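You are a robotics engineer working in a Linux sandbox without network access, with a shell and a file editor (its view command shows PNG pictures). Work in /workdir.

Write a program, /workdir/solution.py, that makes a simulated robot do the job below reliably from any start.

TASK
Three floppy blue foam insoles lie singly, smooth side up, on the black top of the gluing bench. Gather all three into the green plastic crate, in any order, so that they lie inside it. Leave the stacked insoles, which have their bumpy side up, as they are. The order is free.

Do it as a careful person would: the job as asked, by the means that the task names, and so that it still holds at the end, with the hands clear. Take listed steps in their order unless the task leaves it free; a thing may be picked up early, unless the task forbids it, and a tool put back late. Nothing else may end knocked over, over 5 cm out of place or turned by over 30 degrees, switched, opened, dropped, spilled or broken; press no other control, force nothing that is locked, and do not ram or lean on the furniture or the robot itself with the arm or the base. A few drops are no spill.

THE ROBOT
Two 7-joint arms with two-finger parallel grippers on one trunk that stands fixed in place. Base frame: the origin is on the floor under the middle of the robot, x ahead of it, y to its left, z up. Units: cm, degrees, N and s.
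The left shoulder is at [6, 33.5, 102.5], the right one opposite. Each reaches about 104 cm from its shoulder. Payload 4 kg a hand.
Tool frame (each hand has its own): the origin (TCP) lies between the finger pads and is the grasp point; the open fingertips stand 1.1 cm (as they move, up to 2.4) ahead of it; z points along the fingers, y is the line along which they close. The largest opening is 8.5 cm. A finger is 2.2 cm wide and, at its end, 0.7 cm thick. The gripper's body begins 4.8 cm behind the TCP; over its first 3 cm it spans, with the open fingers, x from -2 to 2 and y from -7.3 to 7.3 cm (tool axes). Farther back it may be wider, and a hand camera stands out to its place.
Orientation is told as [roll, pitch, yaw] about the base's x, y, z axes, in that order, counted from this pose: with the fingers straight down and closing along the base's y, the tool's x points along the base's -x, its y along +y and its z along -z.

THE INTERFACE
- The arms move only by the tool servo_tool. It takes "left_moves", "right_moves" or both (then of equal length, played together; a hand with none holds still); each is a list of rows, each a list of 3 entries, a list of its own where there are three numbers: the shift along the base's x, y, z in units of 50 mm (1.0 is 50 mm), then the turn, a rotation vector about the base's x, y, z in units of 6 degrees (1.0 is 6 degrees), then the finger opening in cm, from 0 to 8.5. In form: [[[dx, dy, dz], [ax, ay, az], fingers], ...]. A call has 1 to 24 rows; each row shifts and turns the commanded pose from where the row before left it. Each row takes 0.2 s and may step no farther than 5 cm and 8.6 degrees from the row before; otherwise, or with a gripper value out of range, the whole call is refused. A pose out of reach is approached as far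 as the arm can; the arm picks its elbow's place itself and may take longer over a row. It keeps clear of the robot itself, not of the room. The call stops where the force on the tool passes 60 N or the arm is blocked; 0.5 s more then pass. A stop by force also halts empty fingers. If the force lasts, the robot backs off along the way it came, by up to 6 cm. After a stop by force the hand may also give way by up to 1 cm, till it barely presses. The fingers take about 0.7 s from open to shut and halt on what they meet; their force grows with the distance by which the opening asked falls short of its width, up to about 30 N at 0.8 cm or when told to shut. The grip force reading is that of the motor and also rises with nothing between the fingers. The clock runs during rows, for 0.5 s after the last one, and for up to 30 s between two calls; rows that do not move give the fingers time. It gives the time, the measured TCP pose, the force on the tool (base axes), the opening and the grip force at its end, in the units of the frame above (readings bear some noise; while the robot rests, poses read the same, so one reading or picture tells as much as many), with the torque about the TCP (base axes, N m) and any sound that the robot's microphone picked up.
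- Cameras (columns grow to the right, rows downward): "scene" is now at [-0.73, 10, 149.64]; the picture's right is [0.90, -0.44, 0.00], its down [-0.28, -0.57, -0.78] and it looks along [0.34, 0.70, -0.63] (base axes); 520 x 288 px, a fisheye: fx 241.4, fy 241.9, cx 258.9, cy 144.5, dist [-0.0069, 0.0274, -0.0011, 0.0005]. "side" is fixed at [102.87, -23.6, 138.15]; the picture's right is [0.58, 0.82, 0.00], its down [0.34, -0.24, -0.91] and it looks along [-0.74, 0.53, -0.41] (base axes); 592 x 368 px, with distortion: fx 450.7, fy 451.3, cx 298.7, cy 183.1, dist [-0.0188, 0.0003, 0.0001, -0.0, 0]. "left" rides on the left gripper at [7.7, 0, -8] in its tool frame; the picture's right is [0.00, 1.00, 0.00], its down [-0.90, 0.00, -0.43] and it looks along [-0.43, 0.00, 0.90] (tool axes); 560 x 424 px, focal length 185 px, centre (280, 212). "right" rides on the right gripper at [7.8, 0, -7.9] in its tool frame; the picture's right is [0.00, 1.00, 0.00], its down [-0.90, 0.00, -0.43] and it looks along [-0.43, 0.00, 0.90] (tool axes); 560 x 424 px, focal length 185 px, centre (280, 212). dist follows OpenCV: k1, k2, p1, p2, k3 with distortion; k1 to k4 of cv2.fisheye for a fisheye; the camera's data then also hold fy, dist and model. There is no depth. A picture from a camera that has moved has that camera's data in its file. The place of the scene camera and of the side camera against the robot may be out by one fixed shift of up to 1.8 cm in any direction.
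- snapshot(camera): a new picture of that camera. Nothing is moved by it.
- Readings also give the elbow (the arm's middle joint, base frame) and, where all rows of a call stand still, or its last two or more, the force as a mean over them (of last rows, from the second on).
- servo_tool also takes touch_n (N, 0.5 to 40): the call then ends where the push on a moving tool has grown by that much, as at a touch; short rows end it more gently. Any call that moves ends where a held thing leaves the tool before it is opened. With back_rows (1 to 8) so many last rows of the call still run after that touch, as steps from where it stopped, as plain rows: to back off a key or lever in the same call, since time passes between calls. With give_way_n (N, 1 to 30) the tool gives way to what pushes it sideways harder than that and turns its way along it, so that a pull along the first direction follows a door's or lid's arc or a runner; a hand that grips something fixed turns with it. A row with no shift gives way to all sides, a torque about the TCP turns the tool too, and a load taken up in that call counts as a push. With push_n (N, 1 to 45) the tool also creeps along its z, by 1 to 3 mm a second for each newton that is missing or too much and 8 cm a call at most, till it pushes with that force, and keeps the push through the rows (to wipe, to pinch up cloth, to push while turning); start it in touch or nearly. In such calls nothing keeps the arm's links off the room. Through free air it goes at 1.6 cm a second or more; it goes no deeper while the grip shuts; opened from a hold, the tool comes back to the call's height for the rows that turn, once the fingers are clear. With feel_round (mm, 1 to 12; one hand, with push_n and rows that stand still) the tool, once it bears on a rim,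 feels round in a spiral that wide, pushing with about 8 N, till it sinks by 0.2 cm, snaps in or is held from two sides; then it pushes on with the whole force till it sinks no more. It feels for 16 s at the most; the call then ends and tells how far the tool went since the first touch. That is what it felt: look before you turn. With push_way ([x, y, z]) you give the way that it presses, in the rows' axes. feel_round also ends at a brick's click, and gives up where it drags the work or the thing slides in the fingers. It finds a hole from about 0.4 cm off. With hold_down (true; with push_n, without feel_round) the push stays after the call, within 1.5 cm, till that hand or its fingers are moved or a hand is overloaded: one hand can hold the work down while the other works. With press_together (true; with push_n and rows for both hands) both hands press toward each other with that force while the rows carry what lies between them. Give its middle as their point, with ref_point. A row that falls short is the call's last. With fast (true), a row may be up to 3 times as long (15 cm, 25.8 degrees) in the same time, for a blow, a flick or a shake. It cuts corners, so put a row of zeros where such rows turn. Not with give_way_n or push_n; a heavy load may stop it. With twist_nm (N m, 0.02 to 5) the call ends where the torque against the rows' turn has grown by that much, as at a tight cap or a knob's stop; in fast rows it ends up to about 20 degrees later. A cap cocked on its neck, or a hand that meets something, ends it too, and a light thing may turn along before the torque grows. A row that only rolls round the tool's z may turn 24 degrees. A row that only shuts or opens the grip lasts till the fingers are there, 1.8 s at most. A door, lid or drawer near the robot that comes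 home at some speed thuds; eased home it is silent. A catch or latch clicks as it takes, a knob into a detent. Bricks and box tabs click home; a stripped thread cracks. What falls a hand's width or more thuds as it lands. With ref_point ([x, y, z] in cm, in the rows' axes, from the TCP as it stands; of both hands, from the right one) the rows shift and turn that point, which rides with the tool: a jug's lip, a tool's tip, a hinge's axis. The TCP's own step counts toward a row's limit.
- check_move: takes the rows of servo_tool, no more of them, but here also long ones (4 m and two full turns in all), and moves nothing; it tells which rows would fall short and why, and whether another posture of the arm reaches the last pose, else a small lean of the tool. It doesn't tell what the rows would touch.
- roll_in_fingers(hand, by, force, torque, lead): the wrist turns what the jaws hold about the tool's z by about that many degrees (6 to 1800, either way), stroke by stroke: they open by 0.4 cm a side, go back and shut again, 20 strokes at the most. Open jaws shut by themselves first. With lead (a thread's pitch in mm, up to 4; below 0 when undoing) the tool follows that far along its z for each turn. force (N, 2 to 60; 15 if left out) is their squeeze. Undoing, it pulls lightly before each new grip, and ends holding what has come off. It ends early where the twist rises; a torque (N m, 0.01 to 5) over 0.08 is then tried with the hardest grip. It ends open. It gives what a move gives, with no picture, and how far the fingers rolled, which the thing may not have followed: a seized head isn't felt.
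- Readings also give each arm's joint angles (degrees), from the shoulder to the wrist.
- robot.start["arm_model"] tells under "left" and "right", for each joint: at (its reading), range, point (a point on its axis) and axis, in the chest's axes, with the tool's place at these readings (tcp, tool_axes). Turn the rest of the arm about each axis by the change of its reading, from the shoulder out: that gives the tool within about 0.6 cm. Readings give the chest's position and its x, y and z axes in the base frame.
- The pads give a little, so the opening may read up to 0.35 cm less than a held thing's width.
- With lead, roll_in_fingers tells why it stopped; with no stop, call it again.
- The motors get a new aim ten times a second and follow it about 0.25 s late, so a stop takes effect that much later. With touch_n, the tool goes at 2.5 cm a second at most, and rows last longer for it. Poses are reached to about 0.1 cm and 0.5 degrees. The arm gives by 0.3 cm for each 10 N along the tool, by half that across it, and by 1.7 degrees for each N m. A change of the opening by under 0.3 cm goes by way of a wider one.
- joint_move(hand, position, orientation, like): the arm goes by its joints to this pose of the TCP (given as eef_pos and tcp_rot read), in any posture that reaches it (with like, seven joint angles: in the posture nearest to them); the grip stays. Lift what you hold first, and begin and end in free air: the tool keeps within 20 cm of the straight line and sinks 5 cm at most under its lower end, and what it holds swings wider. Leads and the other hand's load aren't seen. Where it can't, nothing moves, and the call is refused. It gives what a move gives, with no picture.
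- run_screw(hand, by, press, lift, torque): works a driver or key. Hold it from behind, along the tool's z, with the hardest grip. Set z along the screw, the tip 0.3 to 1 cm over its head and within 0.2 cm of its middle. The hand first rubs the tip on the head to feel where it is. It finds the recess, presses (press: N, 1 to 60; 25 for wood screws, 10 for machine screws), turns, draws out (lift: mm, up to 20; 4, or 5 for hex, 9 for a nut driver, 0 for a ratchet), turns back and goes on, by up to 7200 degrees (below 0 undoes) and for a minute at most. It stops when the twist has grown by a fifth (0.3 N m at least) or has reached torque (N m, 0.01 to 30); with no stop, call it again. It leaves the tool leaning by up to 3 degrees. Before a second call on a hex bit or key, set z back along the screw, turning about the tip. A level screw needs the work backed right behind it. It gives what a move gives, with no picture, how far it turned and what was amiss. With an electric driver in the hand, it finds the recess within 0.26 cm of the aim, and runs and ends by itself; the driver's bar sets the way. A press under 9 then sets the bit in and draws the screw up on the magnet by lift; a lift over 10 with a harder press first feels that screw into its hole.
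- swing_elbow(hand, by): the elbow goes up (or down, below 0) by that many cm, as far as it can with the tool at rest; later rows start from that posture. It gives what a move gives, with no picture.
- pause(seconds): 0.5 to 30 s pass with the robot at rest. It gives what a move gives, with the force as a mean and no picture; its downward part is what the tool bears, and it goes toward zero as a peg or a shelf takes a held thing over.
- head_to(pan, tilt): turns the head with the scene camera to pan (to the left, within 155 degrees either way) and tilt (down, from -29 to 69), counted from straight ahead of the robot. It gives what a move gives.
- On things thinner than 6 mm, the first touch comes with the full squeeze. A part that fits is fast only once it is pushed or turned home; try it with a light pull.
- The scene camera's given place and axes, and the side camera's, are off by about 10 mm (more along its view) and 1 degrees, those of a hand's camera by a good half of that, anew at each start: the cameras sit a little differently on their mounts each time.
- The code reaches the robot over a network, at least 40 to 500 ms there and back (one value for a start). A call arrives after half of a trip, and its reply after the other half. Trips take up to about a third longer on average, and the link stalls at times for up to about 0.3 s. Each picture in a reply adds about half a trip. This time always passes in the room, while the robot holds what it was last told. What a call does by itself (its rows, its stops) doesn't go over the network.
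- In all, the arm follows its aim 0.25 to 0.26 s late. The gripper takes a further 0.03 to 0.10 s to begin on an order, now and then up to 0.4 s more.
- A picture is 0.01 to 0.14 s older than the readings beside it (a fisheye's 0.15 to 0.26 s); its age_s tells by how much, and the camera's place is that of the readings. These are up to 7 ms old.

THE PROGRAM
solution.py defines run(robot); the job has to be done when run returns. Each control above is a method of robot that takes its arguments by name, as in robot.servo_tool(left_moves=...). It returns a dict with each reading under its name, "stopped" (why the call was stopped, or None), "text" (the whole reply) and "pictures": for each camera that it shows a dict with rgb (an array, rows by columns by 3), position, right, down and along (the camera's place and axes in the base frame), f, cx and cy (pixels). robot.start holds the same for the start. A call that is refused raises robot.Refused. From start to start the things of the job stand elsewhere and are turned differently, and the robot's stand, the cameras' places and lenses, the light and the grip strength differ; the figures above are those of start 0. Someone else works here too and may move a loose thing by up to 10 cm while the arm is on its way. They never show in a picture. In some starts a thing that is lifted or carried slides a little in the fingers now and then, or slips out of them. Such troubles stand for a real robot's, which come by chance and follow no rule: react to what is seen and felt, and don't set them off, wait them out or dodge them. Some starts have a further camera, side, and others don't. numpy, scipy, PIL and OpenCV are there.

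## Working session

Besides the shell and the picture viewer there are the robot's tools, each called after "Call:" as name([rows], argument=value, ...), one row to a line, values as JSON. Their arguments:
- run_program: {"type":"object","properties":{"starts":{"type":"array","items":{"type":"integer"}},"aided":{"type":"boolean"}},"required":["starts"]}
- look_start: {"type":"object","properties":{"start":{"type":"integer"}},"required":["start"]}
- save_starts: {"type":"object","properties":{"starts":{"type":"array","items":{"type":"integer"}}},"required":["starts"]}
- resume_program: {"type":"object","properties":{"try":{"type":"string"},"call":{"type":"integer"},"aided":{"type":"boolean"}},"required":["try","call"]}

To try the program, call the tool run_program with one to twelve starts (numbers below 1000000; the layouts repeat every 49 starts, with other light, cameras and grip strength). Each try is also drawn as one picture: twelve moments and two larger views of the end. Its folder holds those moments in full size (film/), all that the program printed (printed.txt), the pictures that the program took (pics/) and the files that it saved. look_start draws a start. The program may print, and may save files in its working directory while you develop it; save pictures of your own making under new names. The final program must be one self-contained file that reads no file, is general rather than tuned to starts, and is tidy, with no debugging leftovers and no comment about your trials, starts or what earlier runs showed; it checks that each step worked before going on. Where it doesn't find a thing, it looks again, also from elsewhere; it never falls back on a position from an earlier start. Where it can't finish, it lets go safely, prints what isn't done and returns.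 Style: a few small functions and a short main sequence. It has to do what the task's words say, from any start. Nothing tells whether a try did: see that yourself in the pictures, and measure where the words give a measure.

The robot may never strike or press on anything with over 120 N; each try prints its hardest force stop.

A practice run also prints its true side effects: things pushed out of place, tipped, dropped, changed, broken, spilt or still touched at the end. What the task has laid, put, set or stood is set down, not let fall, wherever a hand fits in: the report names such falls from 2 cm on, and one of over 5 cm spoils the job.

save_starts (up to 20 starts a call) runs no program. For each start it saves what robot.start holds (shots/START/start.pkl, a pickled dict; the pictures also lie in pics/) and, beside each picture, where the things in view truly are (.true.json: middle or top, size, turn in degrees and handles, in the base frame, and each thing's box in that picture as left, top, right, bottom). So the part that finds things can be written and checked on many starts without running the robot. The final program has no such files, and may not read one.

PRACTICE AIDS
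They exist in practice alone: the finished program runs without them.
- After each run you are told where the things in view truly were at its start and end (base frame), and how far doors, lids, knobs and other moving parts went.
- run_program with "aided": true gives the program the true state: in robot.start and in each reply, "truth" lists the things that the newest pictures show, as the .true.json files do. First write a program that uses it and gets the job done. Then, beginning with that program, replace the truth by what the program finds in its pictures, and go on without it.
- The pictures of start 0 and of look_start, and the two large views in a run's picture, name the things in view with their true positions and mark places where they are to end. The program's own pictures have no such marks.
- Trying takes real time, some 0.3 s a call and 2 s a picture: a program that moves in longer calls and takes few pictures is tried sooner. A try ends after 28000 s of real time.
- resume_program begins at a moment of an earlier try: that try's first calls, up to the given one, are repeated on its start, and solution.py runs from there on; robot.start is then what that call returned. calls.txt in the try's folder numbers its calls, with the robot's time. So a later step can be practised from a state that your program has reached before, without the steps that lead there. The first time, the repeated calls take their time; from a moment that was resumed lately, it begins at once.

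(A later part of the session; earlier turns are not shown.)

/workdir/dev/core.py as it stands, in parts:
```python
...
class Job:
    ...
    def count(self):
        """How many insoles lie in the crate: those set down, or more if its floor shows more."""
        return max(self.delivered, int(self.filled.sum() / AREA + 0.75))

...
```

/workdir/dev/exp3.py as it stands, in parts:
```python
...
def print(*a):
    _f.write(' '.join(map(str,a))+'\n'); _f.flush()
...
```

Call:
run_program(starts=[748553,941151,728581,581572,482277,399852,289611,392921,132444,923280,483090,844251])

```text
start 748553: the program ran to its end; ended at 189 s after 91 calls; force stops 0; side effects: none; picture: runs/053_start748553/film.png
truly, at the start (base frame, cm): size 43 right insole middle [44.4, 23.0, 72.5]; spare crate top [34.7, 72.8, 73.2], turned -70.0 degrees; size 43 right insole middle [44.4, 35.0, 72.5]; size 43 right insole middle [44.4, 11.0, 72.5]
truly, at the end (base frame, cm): size 43 right insole middle [37.8, 62.4, 73.7]; spare crate top [34.7, 72.8, 73.2], turned -70.0 degrees; size 43 right insole middle [34.1, 72.8, 73.7]; size 43 right insole middle [30.0, 83.2, 73.7]
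truly, parts that move: glue roller turns from 0 (shut) to 360 (open) degrees: 0 at the start, 0 to 0 on the way, 0 at the end; pressure roller turns from 0 (shut) to 360 (open) degrees: 0 at the start, 0 to 0 on the way, 0 at the end; gluer switch turns from -45 (shut) to 45 (open) degrees: -45 at the start, -45 to -45 on the way, -45 at the end; belt switch turns from -45 (shut) to 45 (open) degrees: -45 at the start, -45 to -45 on the way, -45 at the end; belt speed dial turns from -45 (shut) to 45 (open) degrees: -45 at the start, -45 to -45 on the way, -45 at the end
Done: all three insoles lie in the crate.

start 941151: the program ran to its end; ended at 212 s after 91 calls; force stops 0; side effects: none; picture: runs/053_start941151/film.png
truly, at the start (base frame, cm): size 43 right insole middle [39.4, 23.0, 72.5]; spare crate top [28.1, 74.1, 73.2], turned -19.0 degrees; size 43 right insole middle [39.4, 35.0, 72.5]; size 43 right insole middle [39.4, 11.0, 72.5]
truly, at the end (base frame, cm): size 43 right insole middle [37.8, 70.1, 73.7]; spare crate top [28.1, 74.1, 73.2], turned -19.0 degrees; size 43 right insole middle [27.4, 73.6, 73.7]; size 43 right insole middle [16.9, 77.1, 73.7]
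truly, parts that move: glue roller turns from 0 (shut) to 360 (open) degrees: 0 at the start, 0 to 0 on the way, 0 at the end; pressure roller turns from 0 (shut) to 360 (open) degrees: 0 at the start, 0 to 0 on the way, 0 at the end; gluer switch turns from -45 (shut) to 45 (open) degrees: -45 at the start, -45 to -45 on the way, -45 at the end; belt switch turns from -45 (shut) to 45 (open) degrees: -45 at the start, -45 to -45 on the way, -45 at the end; belt speed dial turns from -45 (shut) to 45 (open) degrees: -45 at the start, -45 to -45 on the way, -45 at the end
Done: all three insoles lie in the crate.

start 728581: the program ran to its end; ended at 194 s after 89 calls; force stops 0; side effects: none; picture: runs/053_start728581/film.png
truly, at the start (base frame, cm): size 43 right insole middle [39.4, 23.0, 72.5]; spare crate top [31.9, 77.8, 73.2], turned -52.0 degrees; size 43 right insole middle [39.4, 35.0, 72.5]; size 43 right insole middle [39.4, 11.0, 72.5]
truly, at the end (base frame, cm): size 43 right insole middle [38.0, 69.1, 73.7]; spare crate top [31.9, 77.8, 73.2], turned -52.0 degrees; size 43 right insole middle [31.1, 77.8, 73.7]; size 43 right insole middle [24.4, 86.5, 73.7]
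truly, parts that move: glue roller turns from 0 (shut) to 360 (open) degrees: 0 at the start, 0 to 0 on the way, 0 at the end; pressure roller turns from 0 (shut) to 360 (open) degrees: 0 at the start, 0 to 0 on the way, 0 at the end; gluer switch turns from -45 (shut) to 45 (open) degrees: -45 at the start, -45 to -45 on the way, -45 at the end; belt switch turns from -45 (shut) to 45 (open) degrees: -45 at the start, -45 to -45 on the way, -45 at the end; belt speed dial turns from -45 (shut) to 45 (open) degrees: -45 at the start, -45 to -45 on the way, -45 at the end; heater switch turns from -45 (shut) to 45 (open) degrees: -45 at the start, -45 to -45 on the way, -45 at the end
Done: all three insoles lie in the crate.

start 581572: the program ran to its end; ended at 193 s after 91 calls; force stops 0; side effects: none; picture: runs/053_start581572/film.png
truly, at the start (base frame, cm): size 43 right insole middle [39.4, 18.0, 72.5]; spare crate top [33.3, 73.5, 73.2], turned 131.0 degrees; size 43 right insole middle [39.4, 30.0, 72.5]; size 43 right insole middle [39.4, 6.0, 72.5]
truly, at the end (base frame, cm): size 43 right insole middle [40.0, 64.9, 73.7]; spare crate top [33.3, 73.5, 73.2], turned 131.0 degrees; size 43 right insole middle [32.7, 73.4, 73.7]; size 43 right insole middle [25.2, 81.5, 73.7]
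truly, parts that move: glue roller turns from 0 (shut) to 360 (open) degrees: 0 at the start, 0 to 0 on the way, 0 at the end; pressure roller turns from 0 (shut) to 360 (open) degrees: 0 at the start, 0 to 0 on the way, 0 at the end; gluer switch turns from -45 (shut) to 45 (open) degrees: -45 at the start, -45 to -45 on the way, -45 at the end; belt switch turns from -45 (shut) to 45 (open) degrees: -45 at the start, -45 to -45 on the way, -45 at the end; belt speed dial turns from -45 (shut) to 45 (open) degrees: -45 at the start, -45 to -45 on the way, -45 at the end; heater switch turns from -45 (shut) to 45 (open) degrees: -45 at the start, -45 to -45 on the way, -45 at the end
Done: all three insoles lie in the crate.

start 482277: the program ran to its end; ended at 210 s after 107 calls; force stops 0; side effects: none; picture: runs/053_start482277/film.png
truly, at the start (base frame, cm): size 43 right insole middle [39.4, 23.0, 72.5]; spare crate top [43.3, 69.5, 73.3], turned -91.0 degrees; size 43 right insole middle [39.4, 35.0, 72.5]; size 43 right insole middle [39.4, 11.0, 72.5]
truly, at the end (base frame, cm): size 43 right insole middle [42.9, 70.3, 73.9]; spare crate top [43.3, 69.5, 73.3], turned -91.0 degrees; size 43 right insole middle [42.8, 80.5, 73.9]; size 43 right insole middle [42.4, 59.4, 73.8]
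truly, parts that move: glue roller turns from 0 (shut) to 360 (open) degrees: 0 at the start, 0 to 0 on the way, 0 at the end; belt switch turns from -45 (shut) to 45 (open) degrees: -45 at the start, -45 to -45 on the way, -45 at the end; belt speed dial turns from -45 (shut) to 45 (open) degrees: -45 at the start, -45 to -45 on the way, -45 at the end; pressure roller turns from 0 (shut) to 360 (open) degrees: 0 at the start, 0 to 0 on the way, 0 at the end; heater switch turns from -45 (shut) to 45 (open) degrees: -45 at the start, -45 to -45 on the way, -45 at the end
Done: all three insoles lie in the crate.

start 399852: the program ran to its end; ended at 202 s after 95 calls; force stops 0; side effects: none; picture: runs/053_start399852/film.png
truly, at the start (base frame, cm): size 43 right insole middle [44.4, 28.0, 72.5]; spare crate top [34.7, 93.0, 73.2], turned 110.0 degrees; size 43 right insole middle [44.4, 40.0, 72.5]; size 43 right insole middle [44.4, 16.0, 72.5]
truly, at the end (base frame, cm): size 43 right insole middle [39.4, 81.3, 73.7]; spare crate top [34.7, 93.0, 73.2], turned 110.0 degrees; size 43 right insole middle [35.6, 91.9, 73.7]; size 43 right insole middle [32.3, 102.2, 73.7]
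truly, parts that move: glue roller turns from 0 (shut) to 360 (open) degrees: 0 at the start, 0 to 0 on the way, 0 at the end; pressure roller turns from 0 (shut) to 360 (open) degrees: 0 at the start, 0 to 0 on the way, 0 at the end; gluer switch turns from -45 (shut) to 45 (open) degrees: -45 at the start, -45 to -45 on the way, -45 at the end; belt switch turns from -45 (shut) to 45 (open) degrees: -45 at the start, -45 to -45 on the way, -45 at the end; belt speed dial turns from -45 (shut) to 45 (open) degrees: -45 at the start, -45 to -45 on the way, -45 at the end; heater switch turns from -45 (shut) to 45 (open) degrees: -45 at the start, -45 to -45 on the way, -45 at the end; temperature dial turns from -45 (shut) to 45 (open) degrees: 0 at the start, 0 to 0 on the way, 0 at the end
Done: all three insoles lie in the crate.

start 289611: the program ran to its end; ended at 258 s after 103 calls; force stops 0; side effects: none; picture: runs/053_start289611/film.png
truly, at the start (base frame, cm): size 43 right insole middle [39.4, 23.0, 72.5]; spare crate top [40.7, 65.5, 73.2], turned -103.0 degrees; size 43 right insole middle [39.5, 33.6, 72.5]; size 43 right insole middle [39.4, 11.0, 72.5]
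truly, at the end (base frame, cm): size 43 right insole middle [40.2, 66.3, 73.7]; spare crate top [40.7, 65.5, 73.2], turned -103.0 degrees; size 43 right insole middle [42.3, 76.7, 73.7]; size 43 right insole middle [37.7, 55.6, 73.7]
truly, parts that move: gluer switch turns from -45 (shut) to 45 (open) degrees: -45 at the start, -45 to -45 on the way, -45 at the end; belt switch turns from -45 (shut) to 45 (open) degrees: -45 at the start, -45 to -45 on the way, -45 at the end; glue roller turns from 0 (shut) to 360 (open) degrees: 0 at the start, 0 to 0 on the way, 0 at the end; pressure roller turns from 0 (shut) to 360 (open) degrees: 0 at the start, 0 to 0 on the way, 0 at the end; belt speed dial turns from -45 (shut) to 45 (open) degrees: -45 at the start, -45 to -45 on the way, -45 at the end; heater switch turns from -45 (shut) to 45 (open) degrees: -45 at the start, -45 to -45 on the way, -45 at the end
Done: all three insoles lie in the crate.

start 392921: the program ran to its end; ended at 261 s after 103 calls; force stops 0; side effects: none; picture: runs/053_start392921/film.png
truly, at the start (base frame, cm): size 43 right insole middle [39.4, 23.0, 72.5]; spare crate top [39.5, 68.3, 73.2], turned 86.0 degrees; size 43 right insole middle [39.4, 35.0, 72.5]; size 43 right insole middle [39.4, 11.0, 72.5]; spare crate middle [39.5, 68.3, 82.0], turned 86.0 degrees
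truly, at the end (base frame, cm): size 43 right insole middle [38.9, 68.3, 73.7]; spare crate top [39.5, 68.3, 73.2], turned 86.0 degrees; size 43 right insole middle [39.6, 79.7, 73.7]; size 43 right insole middle [38.4, 57.5, 73.7]
truly, parts that move: glue roller turns from 0 (shut) to 360 (open) degrees: 0 at the start, 0 to 0 on the way, 0 at the end; gluer switch turns from -45 (shut) to 45 (open) degrees: -45 at the start, -45 to -45 on the way, -45 at the end; belt switch turns from -45 (shut) to 45 (open) degrees: -45 at the start, -45 to -45 on the way, -45 at the end; pressure roller turns from 0 (shut) to 360 (open) degrees: 0 at the start, 0 to 0 on the way, 0 at the end; belt speed dial turns from -45 (shut) to 45 (open) degrees: -45 at the start, -45 to -45 on the way, -45 at the end; heater switch turns from -45 (shut) to 45 (open) degrees: -45 at the start, -45 to -45 on the way, -45 at the end
Done: all three insoles lie in the crate.

start 132444: the program ran to its end; ended at 207 s after 89 calls; force stops 0; side effects: none; picture: runs/053_start132444/film.png
truly, at the start (base frame, cm): size 43 right insole middle [39.4, 23.0, 72.5]; spare crate top [32.2, 73.4, 73.2], turned -16.0 degrees; size 43 right insole middle [39.4, 35.0, 72.5]; size 43 right insole middle [39.4, 11.0, 72.5]
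truly, at the end (base frame, cm): size 43 right insole middle [42.0, 69.9, 73.7]; spare crate top [32.2, 73.4, 73.2], turned -16.0 degrees; size 43 right insole middle [31.5, 72.7, 73.7]; size 43 right insole middle [20.9, 76.1, 73.7]
truly, parts that move: glue roller turns from 0 (shut) to 360 (open) degrees: 0 at the start, 0 to 0 on the way, 0 at the end; pressure roller turns from 0 (shut) to 360 (open) degrees: 0 at the start, 0 to 0 on the way, 0 at the end; gluer switch turns from -45 (shut) to 45 (open) degrees: -45 at the start, -45 to -45 on the way, -45 at the end; belt switch turns from -45 (shut) to 45 (open) degrees: -45 at the start, -45 to -45 on the way, -45 at the end; belt speed dial turns from -45 (shut) to 45 (open) degrees: -45 at the start, -45 to -45 on the way, -45 at the end
Done: all three insoles lie in the crate.

start 923280: the program ran to its end; ended at 192 s after 89 calls; force stops 0; side effects: none; picture: runs/053_start923280/film.png
truly, at the start (base frame, cm): size 43 right insole middle [39.4, 23.0, 72.5]; spare crate top [32.6, 89.8, 73.2], turned 124.0 degrees; size 43 right insole middle [39.4, 35.0, 72.5]; size 43 right insole middle [39.4, 11.0, 72.5]
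truly, at the end (base frame, cm): size 43 right insole middle [38.3, 81.0, 73.7]; spare crate top [32.6, 89.8, 73.2], turned 124.0 degrees; size 43 right insole middle [31.7, 89.8, 73.7]; size 43 right insole middle [25.5, 98.8, 73.7]
truly, parts that move: gluer switch turns from -45 (shut) to 45 (open) degrees: -45 at the start, -45 to -45 on the way, -45 at the end; glue roller turns from 0 (shut) to 360 (open) degrees: 0 at the start, 0 to 0 on the way, 0 at the end; pressure roller turns from 0 (shut) to 360 (open) degrees: 0 at the start, 0 to 0 on the way, 0 at the end; handle of the glue can turns from 0 (shut) to 90 (open) degrees: -0 at the start, -0 to -0 on the way, -0 at the end; belt switch turns from -45 (shut) to 45 (open) degrees: -45 at the start, -45 to -45 on the way, -45 at the end; belt speed dial turns from -45 (shut) to 45 (open) degrees: -45 at the start, -45 to -45 on the way, -45 at the end; heater switch turns from -45 (shut) to 45 (open) degrees: -45 at the start, -45 to -45 on the way, -45 at the end; temperature dial turns from -45 (shut) to 45 (open) degrees: 0 at the start, 0 to 0 on the way, 0 at the end
Done: all three insoles lie in the crate.

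start 483090: the program ran to its end; ended at 195 s after 89 calls; force stops 0; side effects: none; picture: runs/053_start483090/film.png
truly, at the start (base frame, cm): size 43 right insole middle [44.4, 28.0, 72.5]; spare crate top [34.2, 80.8, 73.2], turned -35.0 degrees; size 43 right insole middle [44.4, 40.0, 72.5]; size 43 right insole middle [44.4, 16.0, 72.5]
truly, at the end (base frame, cm): size 43 right insole middle [42.6, 74.3, 73.7]; spare crate top [34.2, 80.8, 73.2], turned -35.0 degrees; size 43 right insole middle [33.4, 80.5, 73.7]; size 43 right insole middle [24.2, 86.8, 73.7]
truly, parts that move: glue roller turns from 0 (shut) to 360 (open) degrees: 0 at the start, 0 to 0 on the way, 0 at the end; pressure roller turns from 0 (shut) to 360 (open) degrees: 0 at the start, 0 to 0 on the way, 0 at the end; gluer switch turns from -45 (shut) to 45 (open) degrees: -45 at the start, -45 to -45 on the way, -45 at the end; belt switch turns from -45 (shut) to 45 (open) degrees: -45 at the start, -45 to -45 on the way, -45 at the end; belt speed dial turns from -45 (shut) to 45 (open) degrees: -45 at the start, -45 to -45 on the way, -45 at the end
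Done: all three insoles lie in the crate.

start 844251: the program ran to its end; ended at 234 s after 109 calls; force stops 0; side effects: none; picture: runs/053_start844251/film.png
truly, at the start (base frame, cm): size 43 right insole middle [44.4, 28.0, 72.5]; spare crate top [41.7, 77.8, 73.2], turned 71.0 degrees; size 43 right insole middle [44.4, 40.0, 72.5]; size 43 right insole middle [44.4, 16.0, 72.5]
truly, at the end (base frame, cm): size 43 right insole middle [41.6, 78.7, 73.7]; spare crate top [41.7, 77.8, 73.2], turned 71.0 degrees; size 43 right insole middle [44.9, 89.0, 73.7]; size 43 right insole middle [37.4, 68.2, 73.7]
truly, parts that move: glue roller turns from 0 (shut) to 360 (open) degrees: 0 at the start, 0 to 0 on the way, 0 at the end; belt switch turns from -45 (shut) to 45 (open) degrees: -45 at the start, -45 to -45 on the way, -45 at the end; belt speed dial turns from -45 (shut) to 45 (open) degrees: -45 at the start, -45 to -45 on the way, -45 at the end; pressure roller turns from 0 (shut) to 360 (open) degrees: 0 at the start, 0 to 0 on the way, 0 at the end; gluer switch turns from -45 (shut) to 45 (open) degrees: -45 at the start, -45 to -45 on the way, -45 at the end; heater switch turns from -45 (shut) to 45 (open) degrees: -45 at the start, -45 to -45 on the way, -45 at the end; temperature dial turns from -45 (shut) to 45 (open) degrees: 0 at the start, 0 to 0 on the way, 0 at the end
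Done: all three insoles lie in the crate.
```

Call:
run_program(starts=[795945,552493,721624,463331,978743,118517,190519,822998,672355,265852,550177,245002])

```text
start 795945: the program ran to its end; ended at 195 s after 91 calls; force stops 0; side effects: none; picture: runs/054_start795945/film.png
truly, at the start (base frame, cm): size 43 right insole middle [44.4, 23.0, 72.5]; spare crate top [33.0, 75.1, 73.2], turned 48.0 degrees; size 43 right insole middle [44.4, 35.0, 72.5]; size 43 right insole middle [44.4, 11.0, 72.5]
truly, at the end (base frame, cm): size 43 right insole middle [26.0, 66.0, 73.7]; spare crate top [33.0, 75.1, 73.2], turned 48.0 degrees; size 43 right insole middle [33.2, 74.0, 73.7]; size 43 right insole middle [40.5, 82.5, 73.7]
truly, parts that move: glue roller turns from 0 (shut) to 360 (open) degrees: 0 at the start, 0 to 0 on the way, 0 at the end; pressure roller turns from 0 (shut) to 360 (open) degrees: 0 at the start, 0 to 0 on the way, 0 at the end; gluer switch turns from -45 (shut) to 45 (open) degrees: -45 at the start, -45 to -45 on the way, -45 at the end; belt switch turns from -45 (shut) to 45 (open) degrees: -45 at the start, -45 to -45 on the way, -45 at the end; belt speed dial turns from -45 (shut) to 45 (open) degrees: -45 at the start, -45 to -45 on the way, -45 at the end; heater switch turns from -45 (shut) to 45 (open) degrees: -45 at the start, -45 to -45 on the way, -45 at the end
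Done: all three insoles lie in the crate.

start 552493: the program ran to its end; ended at 198 s after 89 calls; force stops 0; side effects: none; picture: runs/054_start552493/film.png
truly, at the start (base frame, cm): size 43 right insole middle [39.4, 23.0, 72.5]; spare crate top [30.6, 79.0, 73.2], turned 47.0 degrees; size 43 right insole middle [39.4, 35.0, 72.5]; size 43 right insole middle [39.4, 11.0, 72.5]
truly, at the end (base frame, cm): size 43 right insole middle [23.3, 70.1, 73.7]; spare crate top [30.6, 79.0, 73.2], turned 47.0 degrees; size 43 right insole middle [31.0, 78.2, 73.7]; size 43 right insole middle [38.3, 86.1, 73.7]
truly, parts that move: glue roller turns from 0 (shut) to 360 (open) degrees: 0 at the start, 0 to 0 on the way, 0 at the end; pressure roller turns from 0 (shut) to 360 (open) degrees: 0 at the start, 0 to 0 on the way, 0 at the end; belt switch turns from -45 (shut) to 45 (open) degrees: -45 at the start, -45 to -45 on the way, -45 at the end; belt speed dial turns from -45 (shut) to 45 (open) degrees: -45 at the start, -45 to -45 on the way, -45 at the end; heater switch turns from -45 (shut) to 45 (open) degrees: -45 at the start, -45 to -45 on the way, -45 at the end; gluer switch turns from -45 (shut) to 45 (open) degrees: -45 at the start, -45 to -45 on the way, -45 at the end; temperature dial turns from -45 (shut) to 45 (open) degrees: 0 at the start, 0 to 0 on the way, 0 at the end
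Done: all three insoles lie in the crate.

start 721624: the program ran to its end; ended at 196 s after 89 calls; force stops 0; side effects: none; picture: runs/054_start721624/film.png
truly, at the start (base frame, cm): size 43 right insole middle [39.4, 18.0, 72.5]; spare crate top [29.4, 74.8, 73.2], turned -54.0 degrees; size 43 right insole middle [39.4, 30.0, 72.5]; size 43 right insole middle [39.4, 6.0, 72.5]
truly, at the end (base frame, cm): size 43 right insole middle [35.0, 66.0, 73.7]; spare crate top [29.4, 74.8, 73.2], turned -54.0 degrees; size 43 right insole middle [28.6, 74.8, 73.7]; size 43 right insole middle [22.3, 83.9, 73.7]
truly, parts that move: glue roller turns from 0 (shut) to 360 (open) degrees: 0 at the start, 0 to 0 on the way, 0 at the end; pressure roller turns from 0 (shut) to 360 (open) degrees: 0 at the start, 0 to 0 on the way, 0 at the end; gluer switch turns from -45 (shut) to 45 (open) degrees: -45 at the start, -45 to -45 on the way, -45 at the end
Done: all three insoles lie in the crate.

start 463331: the program ran to its end; ended at 182 s after 89 calls; force stops 0; side effects: none; picture: runs/054_start463331/film.png
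truly, at the start (base frame, cm): size 43 right insole middle [39.4, 23.0, 72.5]; spare crate top [30.2, 77.2, 73.2], turned 65.0 degrees; size 43 right insole middle [39.4, 35.0, 72.5]; size 43 right insole middle [39.4, 11.0, 72.5]
truly, at the end (base frame, cm): size 43 right insole middle [25.2, 68.1, 73.7]; spare crate top [30.2, 77.2, 73.2], turned 65.0 degrees; size 43 right insole middle [30.0, 77.8, 73.7]; size 43 right insole middle [34.7, 87.8, 73.7]
truly, parts that move: glue roller turns from 0 (shut) to 360 (open) degrees: 0 at the start, 0 to 0 on the way, 0 at the end; pressure roller turns from 0 (shut) to 360 (open) degrees: 0 at the start, 0 to 0 on the way, 0 at the end; gluer switch turns from -45 (shut) to 45 (open) degrees: -45 at the start, -45 to -45 on the way, -45 at the end; belt switch turns from -45 (shut) to 45 (open) degrees: -45 at the start, -45 to -45 on the way, -45 at the end; belt speed dial turns from -45 (shut) to 45 (open) degrees: -45 at the start, -45 to -45 on the way, -45 at the end; heater switch turns from -45 (shut) to 45 (open) degrees: -45 at the start, -45 to -45 on the way, -45 at the end; temperature dial turns from -45 (shut) to 45 (open) degrees: 0 at the start, 0 to 0 on the way, 0 at the end
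Done: all three insoles lie in the crate.

start 978743: the program ran to its end; ended at 196 s after 89 calls; force stops 0; side effects: none; picture: runs/054_start978743/film.png
truly, at the start (base frame, cm): size 43 right insole middle [39.4, 23.0, 72.5]; spare crate top [33.8, 80.8, 73.2], turned -60.0 degrees; size 43 right insole middle [39.4, 35.0, 72.5]; size 43 right insole middle [39.4, 11.0, 72.5]
truly, at the end (base frame, cm): size 43 right insole middle [39.0, 71.5, 73.7]; spare crate top [33.8, 80.8, 73.2], turned -60.0 degrees; size 43 right insole middle [32.9, 81.0, 73.7]; size 43 right insole middle [27.6, 90.6, 73.7]
truly, parts that move: glue roller turns from 0 (shut) to 360 (open) degrees: 0 at the start, 0 to 0 on the way, 0 at the end; pressure roller turns from 0 (shut) to 360 (open) degrees: 0 at the start, 0 to 0 on the way, 0 at the end; handle of the glue can turns from 0 (shut) to 90 (open) degrees: -0 at the start, -0 to -0 on the way, -0 at the end; belt speed dial turns from -45 (shut) to 45 (open) degrees: -45 at the start, -45 to -45 on the way, -45 at the end; heater switch turns from -45 (shut) to 45 (open) degrees: -45 at the start, -45 to -45 on the way, -45 at the end; temperature dial turns from -45 (shut) to 45 (open) degrees: 0 at the start, 0 to 0 on the way, 0 at the end
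Done: all three insoles lie in the crate.

start 118517: the program ran to its end; ended at 182 s after 89 calls; force stops 0; side effects: none; picture: runs/054_start118517/film.png
truly, at the start (base frame, cm): size 43 right insole middle [49.4, 33.0, 72.5]; spare crate top [42.3, 80.0, 73.2], turned -166.0 degrees; size 43 right insole middle [49.4, 45.0, 72.5]; size 43 right insole middle [49.4, 21.0, 72.5]; spare crate middle [42.3, 80.0, 82.0], turned -166.0 degrees
truly, at the end (base frame, cm): size 43 right insole middle [31.5, 76.5, 73.7]; spare crate top [42.3, 80.0, 73.2], turned -166.0 degrees; size 43 right insole middle [42.0, 79.0, 73.7]; size 43 right insole middle [52.8, 82.1, 73.7]
truly, parts that move: glue roller turns from 0 (shut) to 360 (open) degrees: 0 at the start, 0 to 0 on the way, 0 at the end; pressure roller turns from 0 (shut) to 360 (open) degrees: 0 at the start, 0 to 0 on the way, 0 at the end; handle of the glue can turns from 0 (shut) to 90 (open) degrees: -0 at the start, -0 to -0 on the way, -0 at the end; gluer switch turns from -45 (shut) to 45 (open) degrees: -45 at the start, -45 to -45 on the way, -45 at the end; belt switch turns from -45 (shut) to 45 (open) degrees: -45 at the start, -45 to -45 on the way, -45 at the end; belt speed dial turns from -45 (shut) to 45 (open) degrees: -45 at the start, -45 to -45 on the way, -45 at the end
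Done: all three insoles lie in the crate.

start 190519: the program ran to its end; ended at 199 s after 91 calls; force stops 0; side effects: none; picture: runs/054_start190519/film.png
truly, at the start (base frame, cm): size 43 right insole middle [39.4, 23.0, 72.5]; spare crate top [29.9, 75.1, 73.2], turned 166.0 degrees; size 43 right insole middle [39.4, 35.0, 72.5]; size 43 right insole middle [39.4, 11.0, 72.5]
truly, at the end (base frame, cm): size 43 right insole middle [39.8, 72.1, 73.7]; spare crate top [29.9, 75.1, 73.2], turned 166.0 degrees; size 43 right insole middle [29.3, 74.8, 73.7]; size 43 right insole middle [18.5, 77.2, 73.7]
truly, parts that move: glue roller turns from 0 (shut) to 360 (open) degrees: 0 at the start, 0 to 0 on the way, 0 at the end; pressure roller turns from 0 (shut) to 360 (open) degrees: 0 at the start, 0 to 0 on the way, 0 at the end
Done: all three insoles lie in the crate.

start 822998: the program ran to its end; ended at 205 s after 91 calls; force stops 0; side effects: none; picture: runs/054_start822998/film.png
truly, at the start (base frame, cm): size 43 right insole middle [39.4, 18.0, 72.5]; spare crate top [28.7, 72.4, 73.2], turned -121.0 degrees; size 43 right insole middle [39.4, 30.0, 72.5]; size 43 right insole middle [39.4, 6.0, 72.5]
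truly, at the end (base frame, cm): size 43 right insole middle [22.8, 63.8, 73.7]; spare crate top [28.7, 72.4, 73.2], turned -121.0 degrees; size 43 right insole middle [28.4, 73.4, 73.7]; size 43 right insole middle [34.0, 82.8, 73.7]
truly, parts that move: glue roller turns from 0 (shut) to 360 (open) degrees: 0 at the start, 0 to 0 on the way, 0 at the end; pressure roller turns from 0 (shut) to 360 (open) degrees: 0 at the start, 0 to 0 on the way, 0 at the end; gluer switch turns from -45 (shut) to 45 (open) degrees: -45 at the start, -45 to -45 on the way, -45 at the end; belt switch turns from -45 (shut) to 45 (open) degrees: -45 at the start, -45 to -45 on the way, -45 at the end; belt speed dial turns from -45 (shut) to 45 (open) degrees: -45 at the start, -45 to -45 on the way, -45 at the end; heater switch turns from -45 (shut) to 45 (open) degrees: -45 at the start, -45 to -45 on the way, -45 at the end; temperature dial turns from -45 (shut) to 45 (open) degrees: 0 at the start, 0 to 0 on the way, 0 at the end
Done: all three insoles lie in the crate.

start 672355: the program ran to its end; ended at 220 s after 95 calls; force stops 0; side effects: none; picture: runs/054_start672355/film.png
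truly, at the start (base frame, cm): size 43 right insole middle [39.4, 18.0, 72.5]; spare crate top [32.0, 69.8, 73.2], turned 43.0 degrees; size 43 right insole middle [39.4, 30.0, 72.5]; size 43 right insole middle [39.4, 6.0, 72.5]
truly, at the end (base frame, cm): size 43 right insole middle [24.3, 61.2, 73.7]; spare crate top [32.0, 69.8, 73.2], turned 43.0 degrees; size 43 right insole middle [32.6, 68.8, 73.7]; size 43 right insole middle [40.3, 76.3, 73.7]
truly, parts that move: glue roller turns from 0 (shut) to 360 (open) degrees: 0 at the start, 0 to 0 on the way, 0 at the end; pressure roller turns from 0 (shut) to 360 (open) degrees: 0 at the start, 0 to 0 on the way, 0 at the end; gluer switch turns from -45 (shut) to 45 (open) degrees: -45 at the start, -45 to -45 on the way, -45 at the end; belt switch turns from -45 (shut) to 45 (open) degrees: -45 at the start, -45 to -45 on the way, -45 at the end; belt speed dial turns from -45 (shut) to 45 (open) degrees: -45 at the start, -45 to -45 on the way, -45 at the end; heater switch turns from -45 (shut) to 45 (open) degrees: -45 at the start, -45 to -45 on the way, -45 at the end; temperature dial turns from -45 (shut) to 45 (open) degrees: 0 at the start, 0 to 0 on the way, 0 at the end
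Done: all three insoles lie in the crate.

start 265852: the program ran to its end; ended at 211 s after 91 calls; force stops 0; side effects: none; picture: runs/054_start265852/film.png
truly, at the start (base frame, cm): size 43 right insole middle [44.4, 23.0, 72.5]; spare crate top [38.8, 68.5, 73.2], turned -177.0 degrees; size 43 right insole middle [44.4, 35.0, 72.5]; size 43 right insole middle [44.4, 11.0, 72.5]; spare crate middle [38.8, 68.5, 82.0], turned -177.0 degrees
truly, at the end (base frame, cm): size 43 right insole middle [49.7, 68.3, 73.7]; spare crate top [38.8, 68.5, 73.2], turned -177.0 degrees; size 43 right insole middle [38.6, 67.4, 73.7]; size 43 right insole middle [27.5, 66.9, 73.7]
truly, parts that move: glue roller turns from 0 (shut) to 360 (open) degrees: 0 at the start, 0 to 0 on the way, 0 at the end; handle of the glue can turns from 0 (shut) to 90 (open) degrees: -0 at the start, -0 to -0 on the way, -0 at the end; pressure roller turns from 0 (shut) to 360 (open) degrees: 0 at the start, 0 to 0 on the way, 0 at the end
Done: all three insoles lie in the crate.

start 550177: the program ran to its end; ended at 183 s after 89 calls; force stops 0; side effects: none; picture: runs/054_start550177/film.png
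truly, at the start (base frame, cm): size 43 right insole middle [39.4, 23.0, 72.5]; spare crate top [28.3, 76.7, 73.2], turned 17.0 degrees; size 43 right insole middle [39.4, 35.0, 72.5]; size 43 right insole middle [39.4, 11.0, 72.5]
truly, at the end (base frame, cm): size 43 right insole middle [17.6, 72.3, 73.7]; spare crate top [28.3, 76.7, 73.2], turned 17.0 degrees; size 43 right insole middle [27.9, 76.0, 73.7]; size 43 right insole middle [38.7, 78.9, 73.7]
truly, parts that move: glue roller turns from 0 (shut) to 360 (open) degrees: 0 at the start, 0 to 0 on the way, 0 at the end; pressure roller turns from 0 (shut) to 360 (open) degrees: 0 at the start, 0 to 0 on the way, 0 at the end; gluer switch turns from -45 (shut) to 45 (open) degrees: -45 at the start, -45 to -45 on the way, -45 at the end; belt switch turns from -45 (shut) to 45 (open) degrees: -45 at the start, -45 to -45 on the way, -45 at the end; belt speed dial turns from -45 (shut) to 45 (open) degrees: -45 at the start, -45 to -45 on the way, -45 at the end; heater switch turns from -45 (shut) to 45 (open) degrees: -45 at the start, -45 to -45 on the way, -45 at the end
Done: all three insoles lie in the crate.

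start 245002: the program ran to its end; ended at 245 s after 105 calls; force stops 0; side effects: none; picture: runs/054_start245002/film.png
truly, at the start (base frame, cm): size 43 right insole middle [39.4, 23.0, 72.5]; spare crate top [38.6, 67.5, 73.2], turned 87.0 degrees; size 43 right insole middle [39.4, 35.0, 72.5]; size 43 right insole middle [39.4, 11.0, 72.5]
truly, at the end (base frame, cm): size 43 right insole middle [38.0, 67.8, 73.7]; spare crate top [38.6, 67.5, 73.2], turned 87.0 degrees; size 43 right insole middle [38.6, 78.6, 73.7]; size 43 right insole middle [37.5, 57.2, 73.7]
truly, parts that move: glue roller turns from 0 (shut) to 360 (open) degrees: 0 at the start, 0 to 0 on the way, 0 at the end; gluer switch turns from -45 (shut) to 45 (open) degrees: -45 at the start, -45 to -45 on the way, -45 at the end; belt switch turns from -45 (shut) to 45 (open) degrees: -45 at the start, -45 to -45 on the way, -45 at the end; belt speed dial turns from -45 (shut) to 45 (open) degrees: -45 at the start, -45 to -45 on the way, -45 at the end; heater switch turns from -45 (shut) to 45 (open) degrees: -45 at the start, -45 to -45 on the way, -45 at the end
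Done: all three insoles lie in the crate.
```

Call:
run_program(starts=[786071,678094,63940,125624,897066,921010,504734,547089,563209,955345,798480,932087])

```text
start 786071: the program ran to its end; ended at 197 s after 93 calls; force stops 0; side effects: none; picture: runs/055_start786071/film.png
truly, at the start (base frame, cm): size 43 right insole middle [39.4, 23.0, 72.5]; spare crate top [30.9, 80.9, 73.2], turned 43.0 degrees; size 43 right insole middle [39.4, 35.0, 72.5]; size 43 right insole middle [39.4, 11.0, 72.5]
truly, at the end (base frame, cm): size 43 right insole middle [23.0, 72.7, 73.7]; spare crate top [30.9, 80.9, 73.2], turned 43.0 degrees; size 43 right insole middle [31.5, 79.9, 73.7]; size 43 right insole middle [39.6, 87.7, 73.7]
truly, parts that move: glue roller turns from 0 (shut) to 360 (open) degrees: 0 at the start, 0 to 0 on the way, 0 at the end; pressure roller turns from 0 (shut) to 360 (open) degrees: 0 at the start, 0 to 0 on the way, 0 at the end; gluer switch turns from -45 (shut) to 45 (open) degrees: -45 at the start, -45 to -45 on the way, -45 at the end; belt switch turns from -45 (shut) to 45 (open) degrees: -45 at the start, -45 to -45 on the way, -45 at the end; belt speed dial turns from -45 (shut) to 45 (open) degrees: -45 at the start, -45 to -45 on the way, -45 at the end; heater switch turns from -45 (shut) to 45 (open) degrees: -45 at the start, -45 to -45 on the way, -45 at the end; temperature dial turns from -45 (shut) to 45 (open) degrees: 0 at the start, 0 to 0 on the way, 0 at the end; emergency stop slides from 0 (shut) to 7 (open) mm: 0 at the start, 0 to 0 on the way, 0 at the end
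Done: all three insoles lie in the crate.

start 678094: the program ran to its end; ended at 201 s after 89 calls; force stops 0; side effects: none; picture: runs/055_start678094/film.png
truly, at the start (base frame, cm): size 43 right insole middle [39.4, 18.0, 72.5]; spare crate top [38.9, 73.7, 73.2], turned -70.0 degrees; size 43 right insole middle [39.4, 30.0, 72.5]; size 43 right insole middle [39.4, 6.0, 72.5]; spare crate middle [38.9, 73.7, 82.0], turned -70.0 degrees
truly, at the end (base frame, cm): size 43 right insole middle [41.9, 63.8, 73.7]; spare crate top [38.9, 73.7, 73.2], turned -70.0 degrees; size 43 right insole middle [38.1, 74.1, 73.7]; size 43 right insole middle [34.4, 84.6, 73.7]
truly, parts that move: gluer switch turns from -45 (shut) to 45 (open) degrees: -45 at the start, -45 to -45 on the way, -45 at the end; glue roller turns from 0 (shut) to 360 (open) degrees: 0 at the start, 0 to 0 on the way, 0 at the end; pressure roller turns from 0 (shut) to 360 (open) degrees: 0 at the start, 0 to 0 on the way, 0 at the end; belt switch turns from -45 (shut) to 45 (open) degrees: -45 at the start, -45 to -45 on the way, -45 at the end; belt speed dial turns from -45 (shut) to 45 (open) degrees: -45 at the start, -45 to -45 on the way, -45 at the end; temperature dial turns from -45 (shut) to 45 (open) degrees: 0 at the start, 0 to 0 on the way, 0 at the end; emergency stop slides from 0 (shut) to 7 (open) mm: 0 at the start, 0 to 0 on the way, 0 at the end
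Done: all three insoles lie in the crate.

start 63940: the program ran to its end; ended at 211 s after 89 calls; force stops 0; side effects: none; picture: runs/055_start63940/film.png
truly, at the start (base frame, cm): size 43 right insole middle [44.4, 18.0, 72.5]; spare crate top [34.2, 77.7, 73.2], turned -37.0 degrees; size 43 right insole middle [44.4, 30.0, 72.5]; size 43 right insole middle [44.4, 6.0, 72.5]
truly, at the end (base frame, cm): size 43 right insole middle [42.2, 70.6, 73.7]; spare crate top [34.2, 77.7, 73.2], turned -37.0 degrees; size 43 right insole middle [33.8, 77.5, 73.7]; size 43 right insole middle [24.8, 84.3, 73.7]
truly, parts that move: glue roller turns from 0 (shut) to 360 (open) degrees: 0 at the start, 0 to 0 on the way, 0 at the end; pressure roller turns from 0 (shut) to 360 (open) degrees: 0 at the start, 0 to 0 on the way, 0 at the end
Done: all three insoles lie in the crate.

start 125624: the program ran to its end; ended at 177 s after 89 calls; force stops 0; side effects: none; picture: runs/055_start125624/film.png
truly, at the start (base frame, cm): size 43 right insole middle [44.4, 28.0, 72.5]; spare crate top [33.7, 76.8, 73.2], turned -156.0 degrees; size 43 right insole middle [44.4, 40.0, 72.5]; size 43 right insole middle [44.4, 16.0, 72.5]
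truly, at the end (base frame, cm): size 43 right insole middle [23.5, 71.8, 73.7]; spare crate top [33.7, 76.8, 73.2], turned -156.0 degrees; size 43 right insole middle [33.4, 75.9, 73.7]; size 43 right insole middle [43.6, 80.3, 73.7]
truly, parts that move: glue roller turns from 0 (shut) to 360 (open) degrees: 0 at the start, 0 to 0 on the way, 0 at the end; pressure roller turns from 0 (shut) to 360 (open) degrees: 0 at the start, 0 to 0 on the way, 0 at the end; gluer switch turns from -45 (shut) to 45 (open) degrees: -45 at the start, -45 to -45 on the way, -45 at the end; belt switch turns from -45 (shut) to 45 (open) degrees: -45 at the start, -45 to -45 on the way, -45 at the end; belt speed dial turns from -45 (shut) to 45 (open) degrees: -45 at the start, -45 to -45 on the way, -45 at the end
Done: all three insoles lie in the crate.

start 897066: the program ran to its end; ended at 190 s after 91 calls; force stops 0; side effects: none; picture: runs/055_start897066/film.png
truly, at the start (base frame, cm): size 43 right insole middle [39.4, 23.0, 72.5]; spare crate top [26.8, 70.5, 73.2], turned 178.0 degrees; size 43 right insole middle [39.4, 35.0, 72.5]; size 43 right insole middle [39.4, 11.0, 72.5]; spare crate middle [26.8, 70.5, 82.0], turned 178.0 degrees
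truly, at the end (base frame, cm): size 43 right insole middle [37.4, 69.6, 73.7]; spare crate top [26.8, 70.5, 73.2], turned 178.0 degrees; size 43 right insole middle [26.5, 69.4, 73.7]; size 43 right insole middle [15.4, 70.2, 73.7]
truly, parts that move: glue roller turns from 0 (shut) to 360 (open) degrees: 0 at the start, 0 to 0 on the way, 0 at the end; pressure roller turns from 0 (shut) to 360 (open) degrees: 0 at the start, 0 to 0 on the way, 0 at the end; gluer switch turns from -45 (shut) to 45 (open) degrees: -45 at the start, -45 to -45 on the way, -45 at the end
Done: all three insoles lie in the crate.

start 921010: the program ran to its end; ended at 191 s after 89 calls; force stops 0; side effects: none; picture: runs/055_start921010/film.png
truly, at the start (base frame, cm): size 43 right insole middle [39.4, 23.0, 72.5]; spare crate top [33.4, 75.3, 73.2], turned -12.0 degrees; size 43 right insole middle [39.4, 35.0, 72.5]; size 43 right insole middle [39.4, 11.0, 72.5]; spare crate middle [33.4, 75.3, 82.0], turned -12.0 degrees
truly, at the end (base frame, cm): size 43 right insole middle [43.6, 72.5, 73.7]; spare crate top [33.4, 75.3, 73.2], turned -12.0 degrees; size 43 right insole middle [32.7, 74.8, 73.7]; size 43 right insole middle [22.2, 77.2, 73.7]
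truly, parts that move: gluer switch turns from -45 (shut) to 45 (open) degrees: -45 at the start, -45 to -45 on the way, -45 at the end; glue roller turns from 0 (shut) to 360 (open) degrees: 0 at the start, 0 to 0 on the way, 0 at the end; pressure roller turns from 0 (shut) to 360 (open) degrees: 0 at the start, 0 to 0 on the way, 0 at the end
Done: all three insoles lie in the crate.

start 504734: the program ran to its end; ended at 246 s after 105 calls; force stops 0; side effects: none; picture: runs/055_start504734/film.png
truly, at the start (base frame, cm): size 43 right insole middle [39.4, 23.0, 72.5]; spare crate top [29.5, 72.7, 73.2], turned 150.0 degrees; size 43 right insole middle [39.4, 35.0, 72.5]; size 43 right insole middle [39.4, 11.0, 72.5]; spare crate middle [29.5, 72.7, 82.0], turned 150.0 degrees
truly, at the end (base frame, cm): size 43 right insole middle [28.9, 72.5, 73.7]; spare crate top [29.5, 72.7, 73.2], turned 150.0 degrees; size 43 right insole middle [19.5, 77.9, 73.7]; size 43 right insole middle [38.3, 66.7, 73.7]
truly, parts that move: glue roller turns from 0 (shut) to 360 (open) degrees: 0 at the start, 0 to 0 on the way, 0 at the end; pressure roller turns from 0 (shut) to 360 (open) degrees: 0 at the start, 0 to 0 on the way, 0 at the end
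Done: all three insoles lie in the crate.

start 547089: the program ran to its end; ended at 213 s after 105 calls; force stops 0; side effects: none; picture: runs/055_start547089/film.png
truly, at the start (base frame, cm): size 43 right insole middle [44.4, 28.0, 72.5]; spare crate top [41.1, 78.3, 73.2], turned 71.0 degrees; size 43 right insole middle [44.4, 40.0, 72.5]; size 43 right insole middle [44.4, 16.0, 72.5]
truly, at the end (base frame, cm): size 43 right insole middle [40.6, 78.8, 73.7]; spare crate top [41.1, 78.3, 73.2], turned 71.0 degrees; size 43 right insole middle [44.2, 89.3, 73.7]; size 43 right insole middle [36.9, 68.6, 73.7]
truly, parts that move: glue roller turns from 0 (shut) to 360 (open) degrees: 0 at the start, 0 to 0 on the way, 0 at the end; belt switch turns from -45 (shut) to 45 (open) degrees: -45 at the start, -45 to -45 on the way, -45 at the end; belt speed dial turns from -45 (shut) to 45 (open) degrees: -45 at the start, -45 to -45 on the way, -45 at the end; pressure roller turns from 0 (shut) to 360 (open) degrees: 0 at the start, 0 to 0 on the way, 0 at the end; gluer switch turns from -45 (shut) to 45 (open) degrees: -45 at the start, -45 to -45 on the way, -45 at the end; heater switch turns from -45 (shut) to 45 (open) degrees: -45 at the start, -45 to -45 on the way, -45 at the end; temperature dial turns from -45 (shut) to 45 (open) degrees: 0 at the start, 0 to 0 on the way, 0 at the end
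Done: all three insoles lie in the crate.

start 563209: the program ran to its end; ended at 186 s after 89 calls; force stops 0; side effects: none; picture: runs/055_start563209/film.png
truly, at the start (base frame, cm): size 43 right insole middle [44.4, 28.0, 72.5]; spare crate top [39.0, 70.3, 73.2], turned 169.0 degrees; size 43 right insole middle [44.4, 40.0, 72.5]; size 43 right insole middle [44.4, 16.0, 72.5]
truly, at the end (base frame, cm): size 43 right insole middle [49.4, 67.5, 73.7]; spare crate top [39.0, 70.3, 73.2], turned 169.0 degrees; size 43 right insole middle [38.2, 69.2, 73.7]; size 43 right insole middle [27.5, 72.0, 73.7]
truly, parts that move: glue roller turns from 0 (shut) to 360 (open) degrees: 0 at the start, 0 to 0 on the way, 0 at the end; pressure roller turns from 0 (shut) to 360 (open) degrees: 0 at the start, 0 to 0 on the way, 0 at the end; handle of the glue can turns from 0 (shut) to 90 (open) degrees: -0 at the start, -0 to -0 on the way, -0 at the end
Done: all three insoles lie in the crate.

start 955345: the program ran to its end; ended at 195 s after 91 calls; force stops 0; side effects: none; picture: runs/055_start955345/film.png
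truly, at the start (base frame, cm): size 43 right insole middle [39.4, 18.0, 72.5]; spare crate top [38.6, 74.4, 73.2], turned -75.0 degrees; size 43 right insole middle [39.4, 30.0, 72.5]; size 43 right insole middle [39.4, 6.0, 72.5]
truly, at the end (base frame, cm): size 43 right insole middle [40.6, 64.1, 73.7]; spare crate top [38.6, 74.4, 73.2], turned -75.0 degrees; size 43 right insole middle [37.9, 74.7, 73.7]; size 43 right insole middle [35.1, 85.3, 73.7]
truly, parts that move: gluer switch turns from -45 (shut) to 45 (open) degrees: -45 at the start, -45 to -45 on the way, -45 at the end; glue roller turns from 0 (shut) to 360 (open) degrees: 0 at the start, 0 to 0 on the way, 0 at the end; pressure roller turns from 0 (shut) to 360 (open) degrees: 0 at the start, 0 to 0 on the way, 0 at the end; belt switch turns from -45 (shut) to 45 (open) degrees: -45 at the start, -45 to -45 on the way, -45 at the end; emergency stop slides from 0 (shut) to 7 (open) mm: 0 at the start, 0 to 0 on the way, 0 at the end
Done: all three insoles lie in the crate.

start 798480: the program ran to its end; ended at 193 s after 91 calls; force stops 0; side effects: none; picture: runs/055_start798480/film.png
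truly, at the start (base frame, cm): size 43 right insole middle [39.4, 18.0, 72.5]; spare crate top [31.7, 72.6, 73.2], turned -17.0 degrees; size 43 right insole middle [39.4, 30.0, 72.5]; size 43 right insole middle [39.4, 6.0, 72.5]
truly, at the end (base frame, cm): size 43 right insole middle [41.3, 69.0, 73.7]; spare crate top [31.7, 72.6, 73.2], turned -17.0 degrees; size 43 right insole middle [31.0, 72.2, 73.7]; size 43 right insole middle [20.4, 75.3, 73.7]
truly, parts that move: glue roller turns from 0 (shut) to 360 (open) degrees: 0 at the start, 0 to 0 on the way, 0 at the end; pressure roller turns from 0 (shut) to 360 (open) degrees: 0 at the start, 0 to 0 on the way, 0 at the end
Done: all three insoles lie in the crate.

start 932087: the program ran to its end; ended at 188 s after 91 calls; force stops 0; side effects: none; picture: runs/055_start932087/film.png
truly, at the start (base frame, cm): size 43 right insole middle [39.4, 23.0, 72.5]; spare crate top [31.7, 78.7, 73.2], turned -42.0 degrees; size 43 right insole middle [39.4, 35.0, 72.5]; size 43 right insole middle [39.4, 11.0, 72.5]
truly, at the end (base frame, cm): size 43 right insole middle [39.0, 71.1, 73.7]; spare crate top [31.7, 78.7, 73.2], turned -42.0 degrees; size 43 right insole middle [30.8, 78.4, 73.7]; size 43 right insole middle [22.9, 86.0, 73.7]
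truly, parts that move: glue roller turns from 0 (shut) to 360 (open) degrees: 0 at the start, 0 to 0 on the way, 0 at the end; pressure roller turns from 0 (shut) to 360 (open) degrees: 0 at the start, 0 to 0 on the way, 0 at the end
Done: all three insoles lie in the crate.
```

Call:
run_program(starts=[733452])

```text
start 733452: the program ran to its end; ended at 201 s after 91 calls; force stops 0; side effects: none; picture: runs/056_start733452/film.png
truly, at the start (base frame, cm): size 43 right insole middle [39.4, 18.0, 72.5]; spare crate top [31.0, 74.6, 73.2], turned -75.0 degrees; size 43 right insole middle [39.4, 30.0, 72.5]; size 43 right insole middle [39.4, 6.0, 72.5]
truly, at the end (base frame, cm): size 43 right insole middle [33.3, 64.0, 73.7]; spare crate top [31.0, 74.6, 73.2], turned -75.0 degrees; size 43 right insole middle [30.1, 74.7, 73.7]; size 43 right insole middle [27.2, 85.5, 73.7]
truly, parts that move: glue roller turns from 0 (shut) to 360 (open) degrees: 0 at the start, 0 to 0 on the way, 0 at the end; pressure roller turns from 0 (shut) to 360 (open) degrees: 0 at the start, 0 to 0 on the way, 0 at the end; gluer switch turns from -45 (shut) to 45 (open) degrees: -45 at the start, -45 to -45 on the way, -45 at the end; belt switch turns from -45 (shut) to 45 (open) degrees: -45 at the start, -45 to -45 on the way, -45 at the end; belt speed dial turns from -45 (shut) to 45 (open) degrees: -45 at the start, -45 to -45 on the way, -45 at the end; heater switch turns from -45 (shut) to 45 (open) degrees: -45 at the start, -45 to -45 on the way, -45 at the end; temperature dial turns from -45 (shut) to 45 (open) degrees: 0 at the start, 0 to 0 on the way, 0 at the end
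Done: all three insoles lie in the crate.
```

```bash
cd /workdir && md5sum solution.py dev/core.py runs/056_start733452/solution.py && md5sum runs/05[2-6]_start*/solution.py | cut -c1-32 | sort | uniq -c && cat runs/05[2-6]_start*/printed.txt | sort | uniq -c && grep -nE "open\(|truth|pickle|\.save\(|imwrite|import " solution.py
python3 - <<'E'
import glob
# a rub-off shows as six servo calls in a row after the look that follows a release
for d in sorted(glob.glob('runs/05[2-6]_start*')):
    c=[l.split()[-1] for l in open(d+'/calls.txt')]
    s=''.join({'snapshot':'p','servo_tool':'m','joint_move':'j'}.get(x,'?') for x in c)
    i=s.find('pmmmmmpmmmmmmp')
    while i>=0:
        print(d,'rub-off after picture',s[:i+7].count('p'))
        i=s.find('pmmmmmpmmmmmmp',i+1)
E
```

```text
7d33b3d978e6fb8619dd24ff31fa2bc2  solution.py
7d33b3d978e6fb8619dd24ff31fa2bc2  dev/core.py
7d33b3d978e6fb8619dd24ff31fa2bc2  runs/056_start733452/solution.py
     49 7d33b3d978e6fb8619dd24ff31fa2bc2
     49 Done: all three insoles lie in the crate.
9:from collections import namedtuple
11:import cv2
12:import numpy as np
13:from scipy.interpolate import splev, splprep
14:from scipy.optimize import least_squares
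15:from scipy.spatial import cKDTree
16:from scipy.spatial.transform import Rotation
runs/052_start880446 rub-off after picture 30
```

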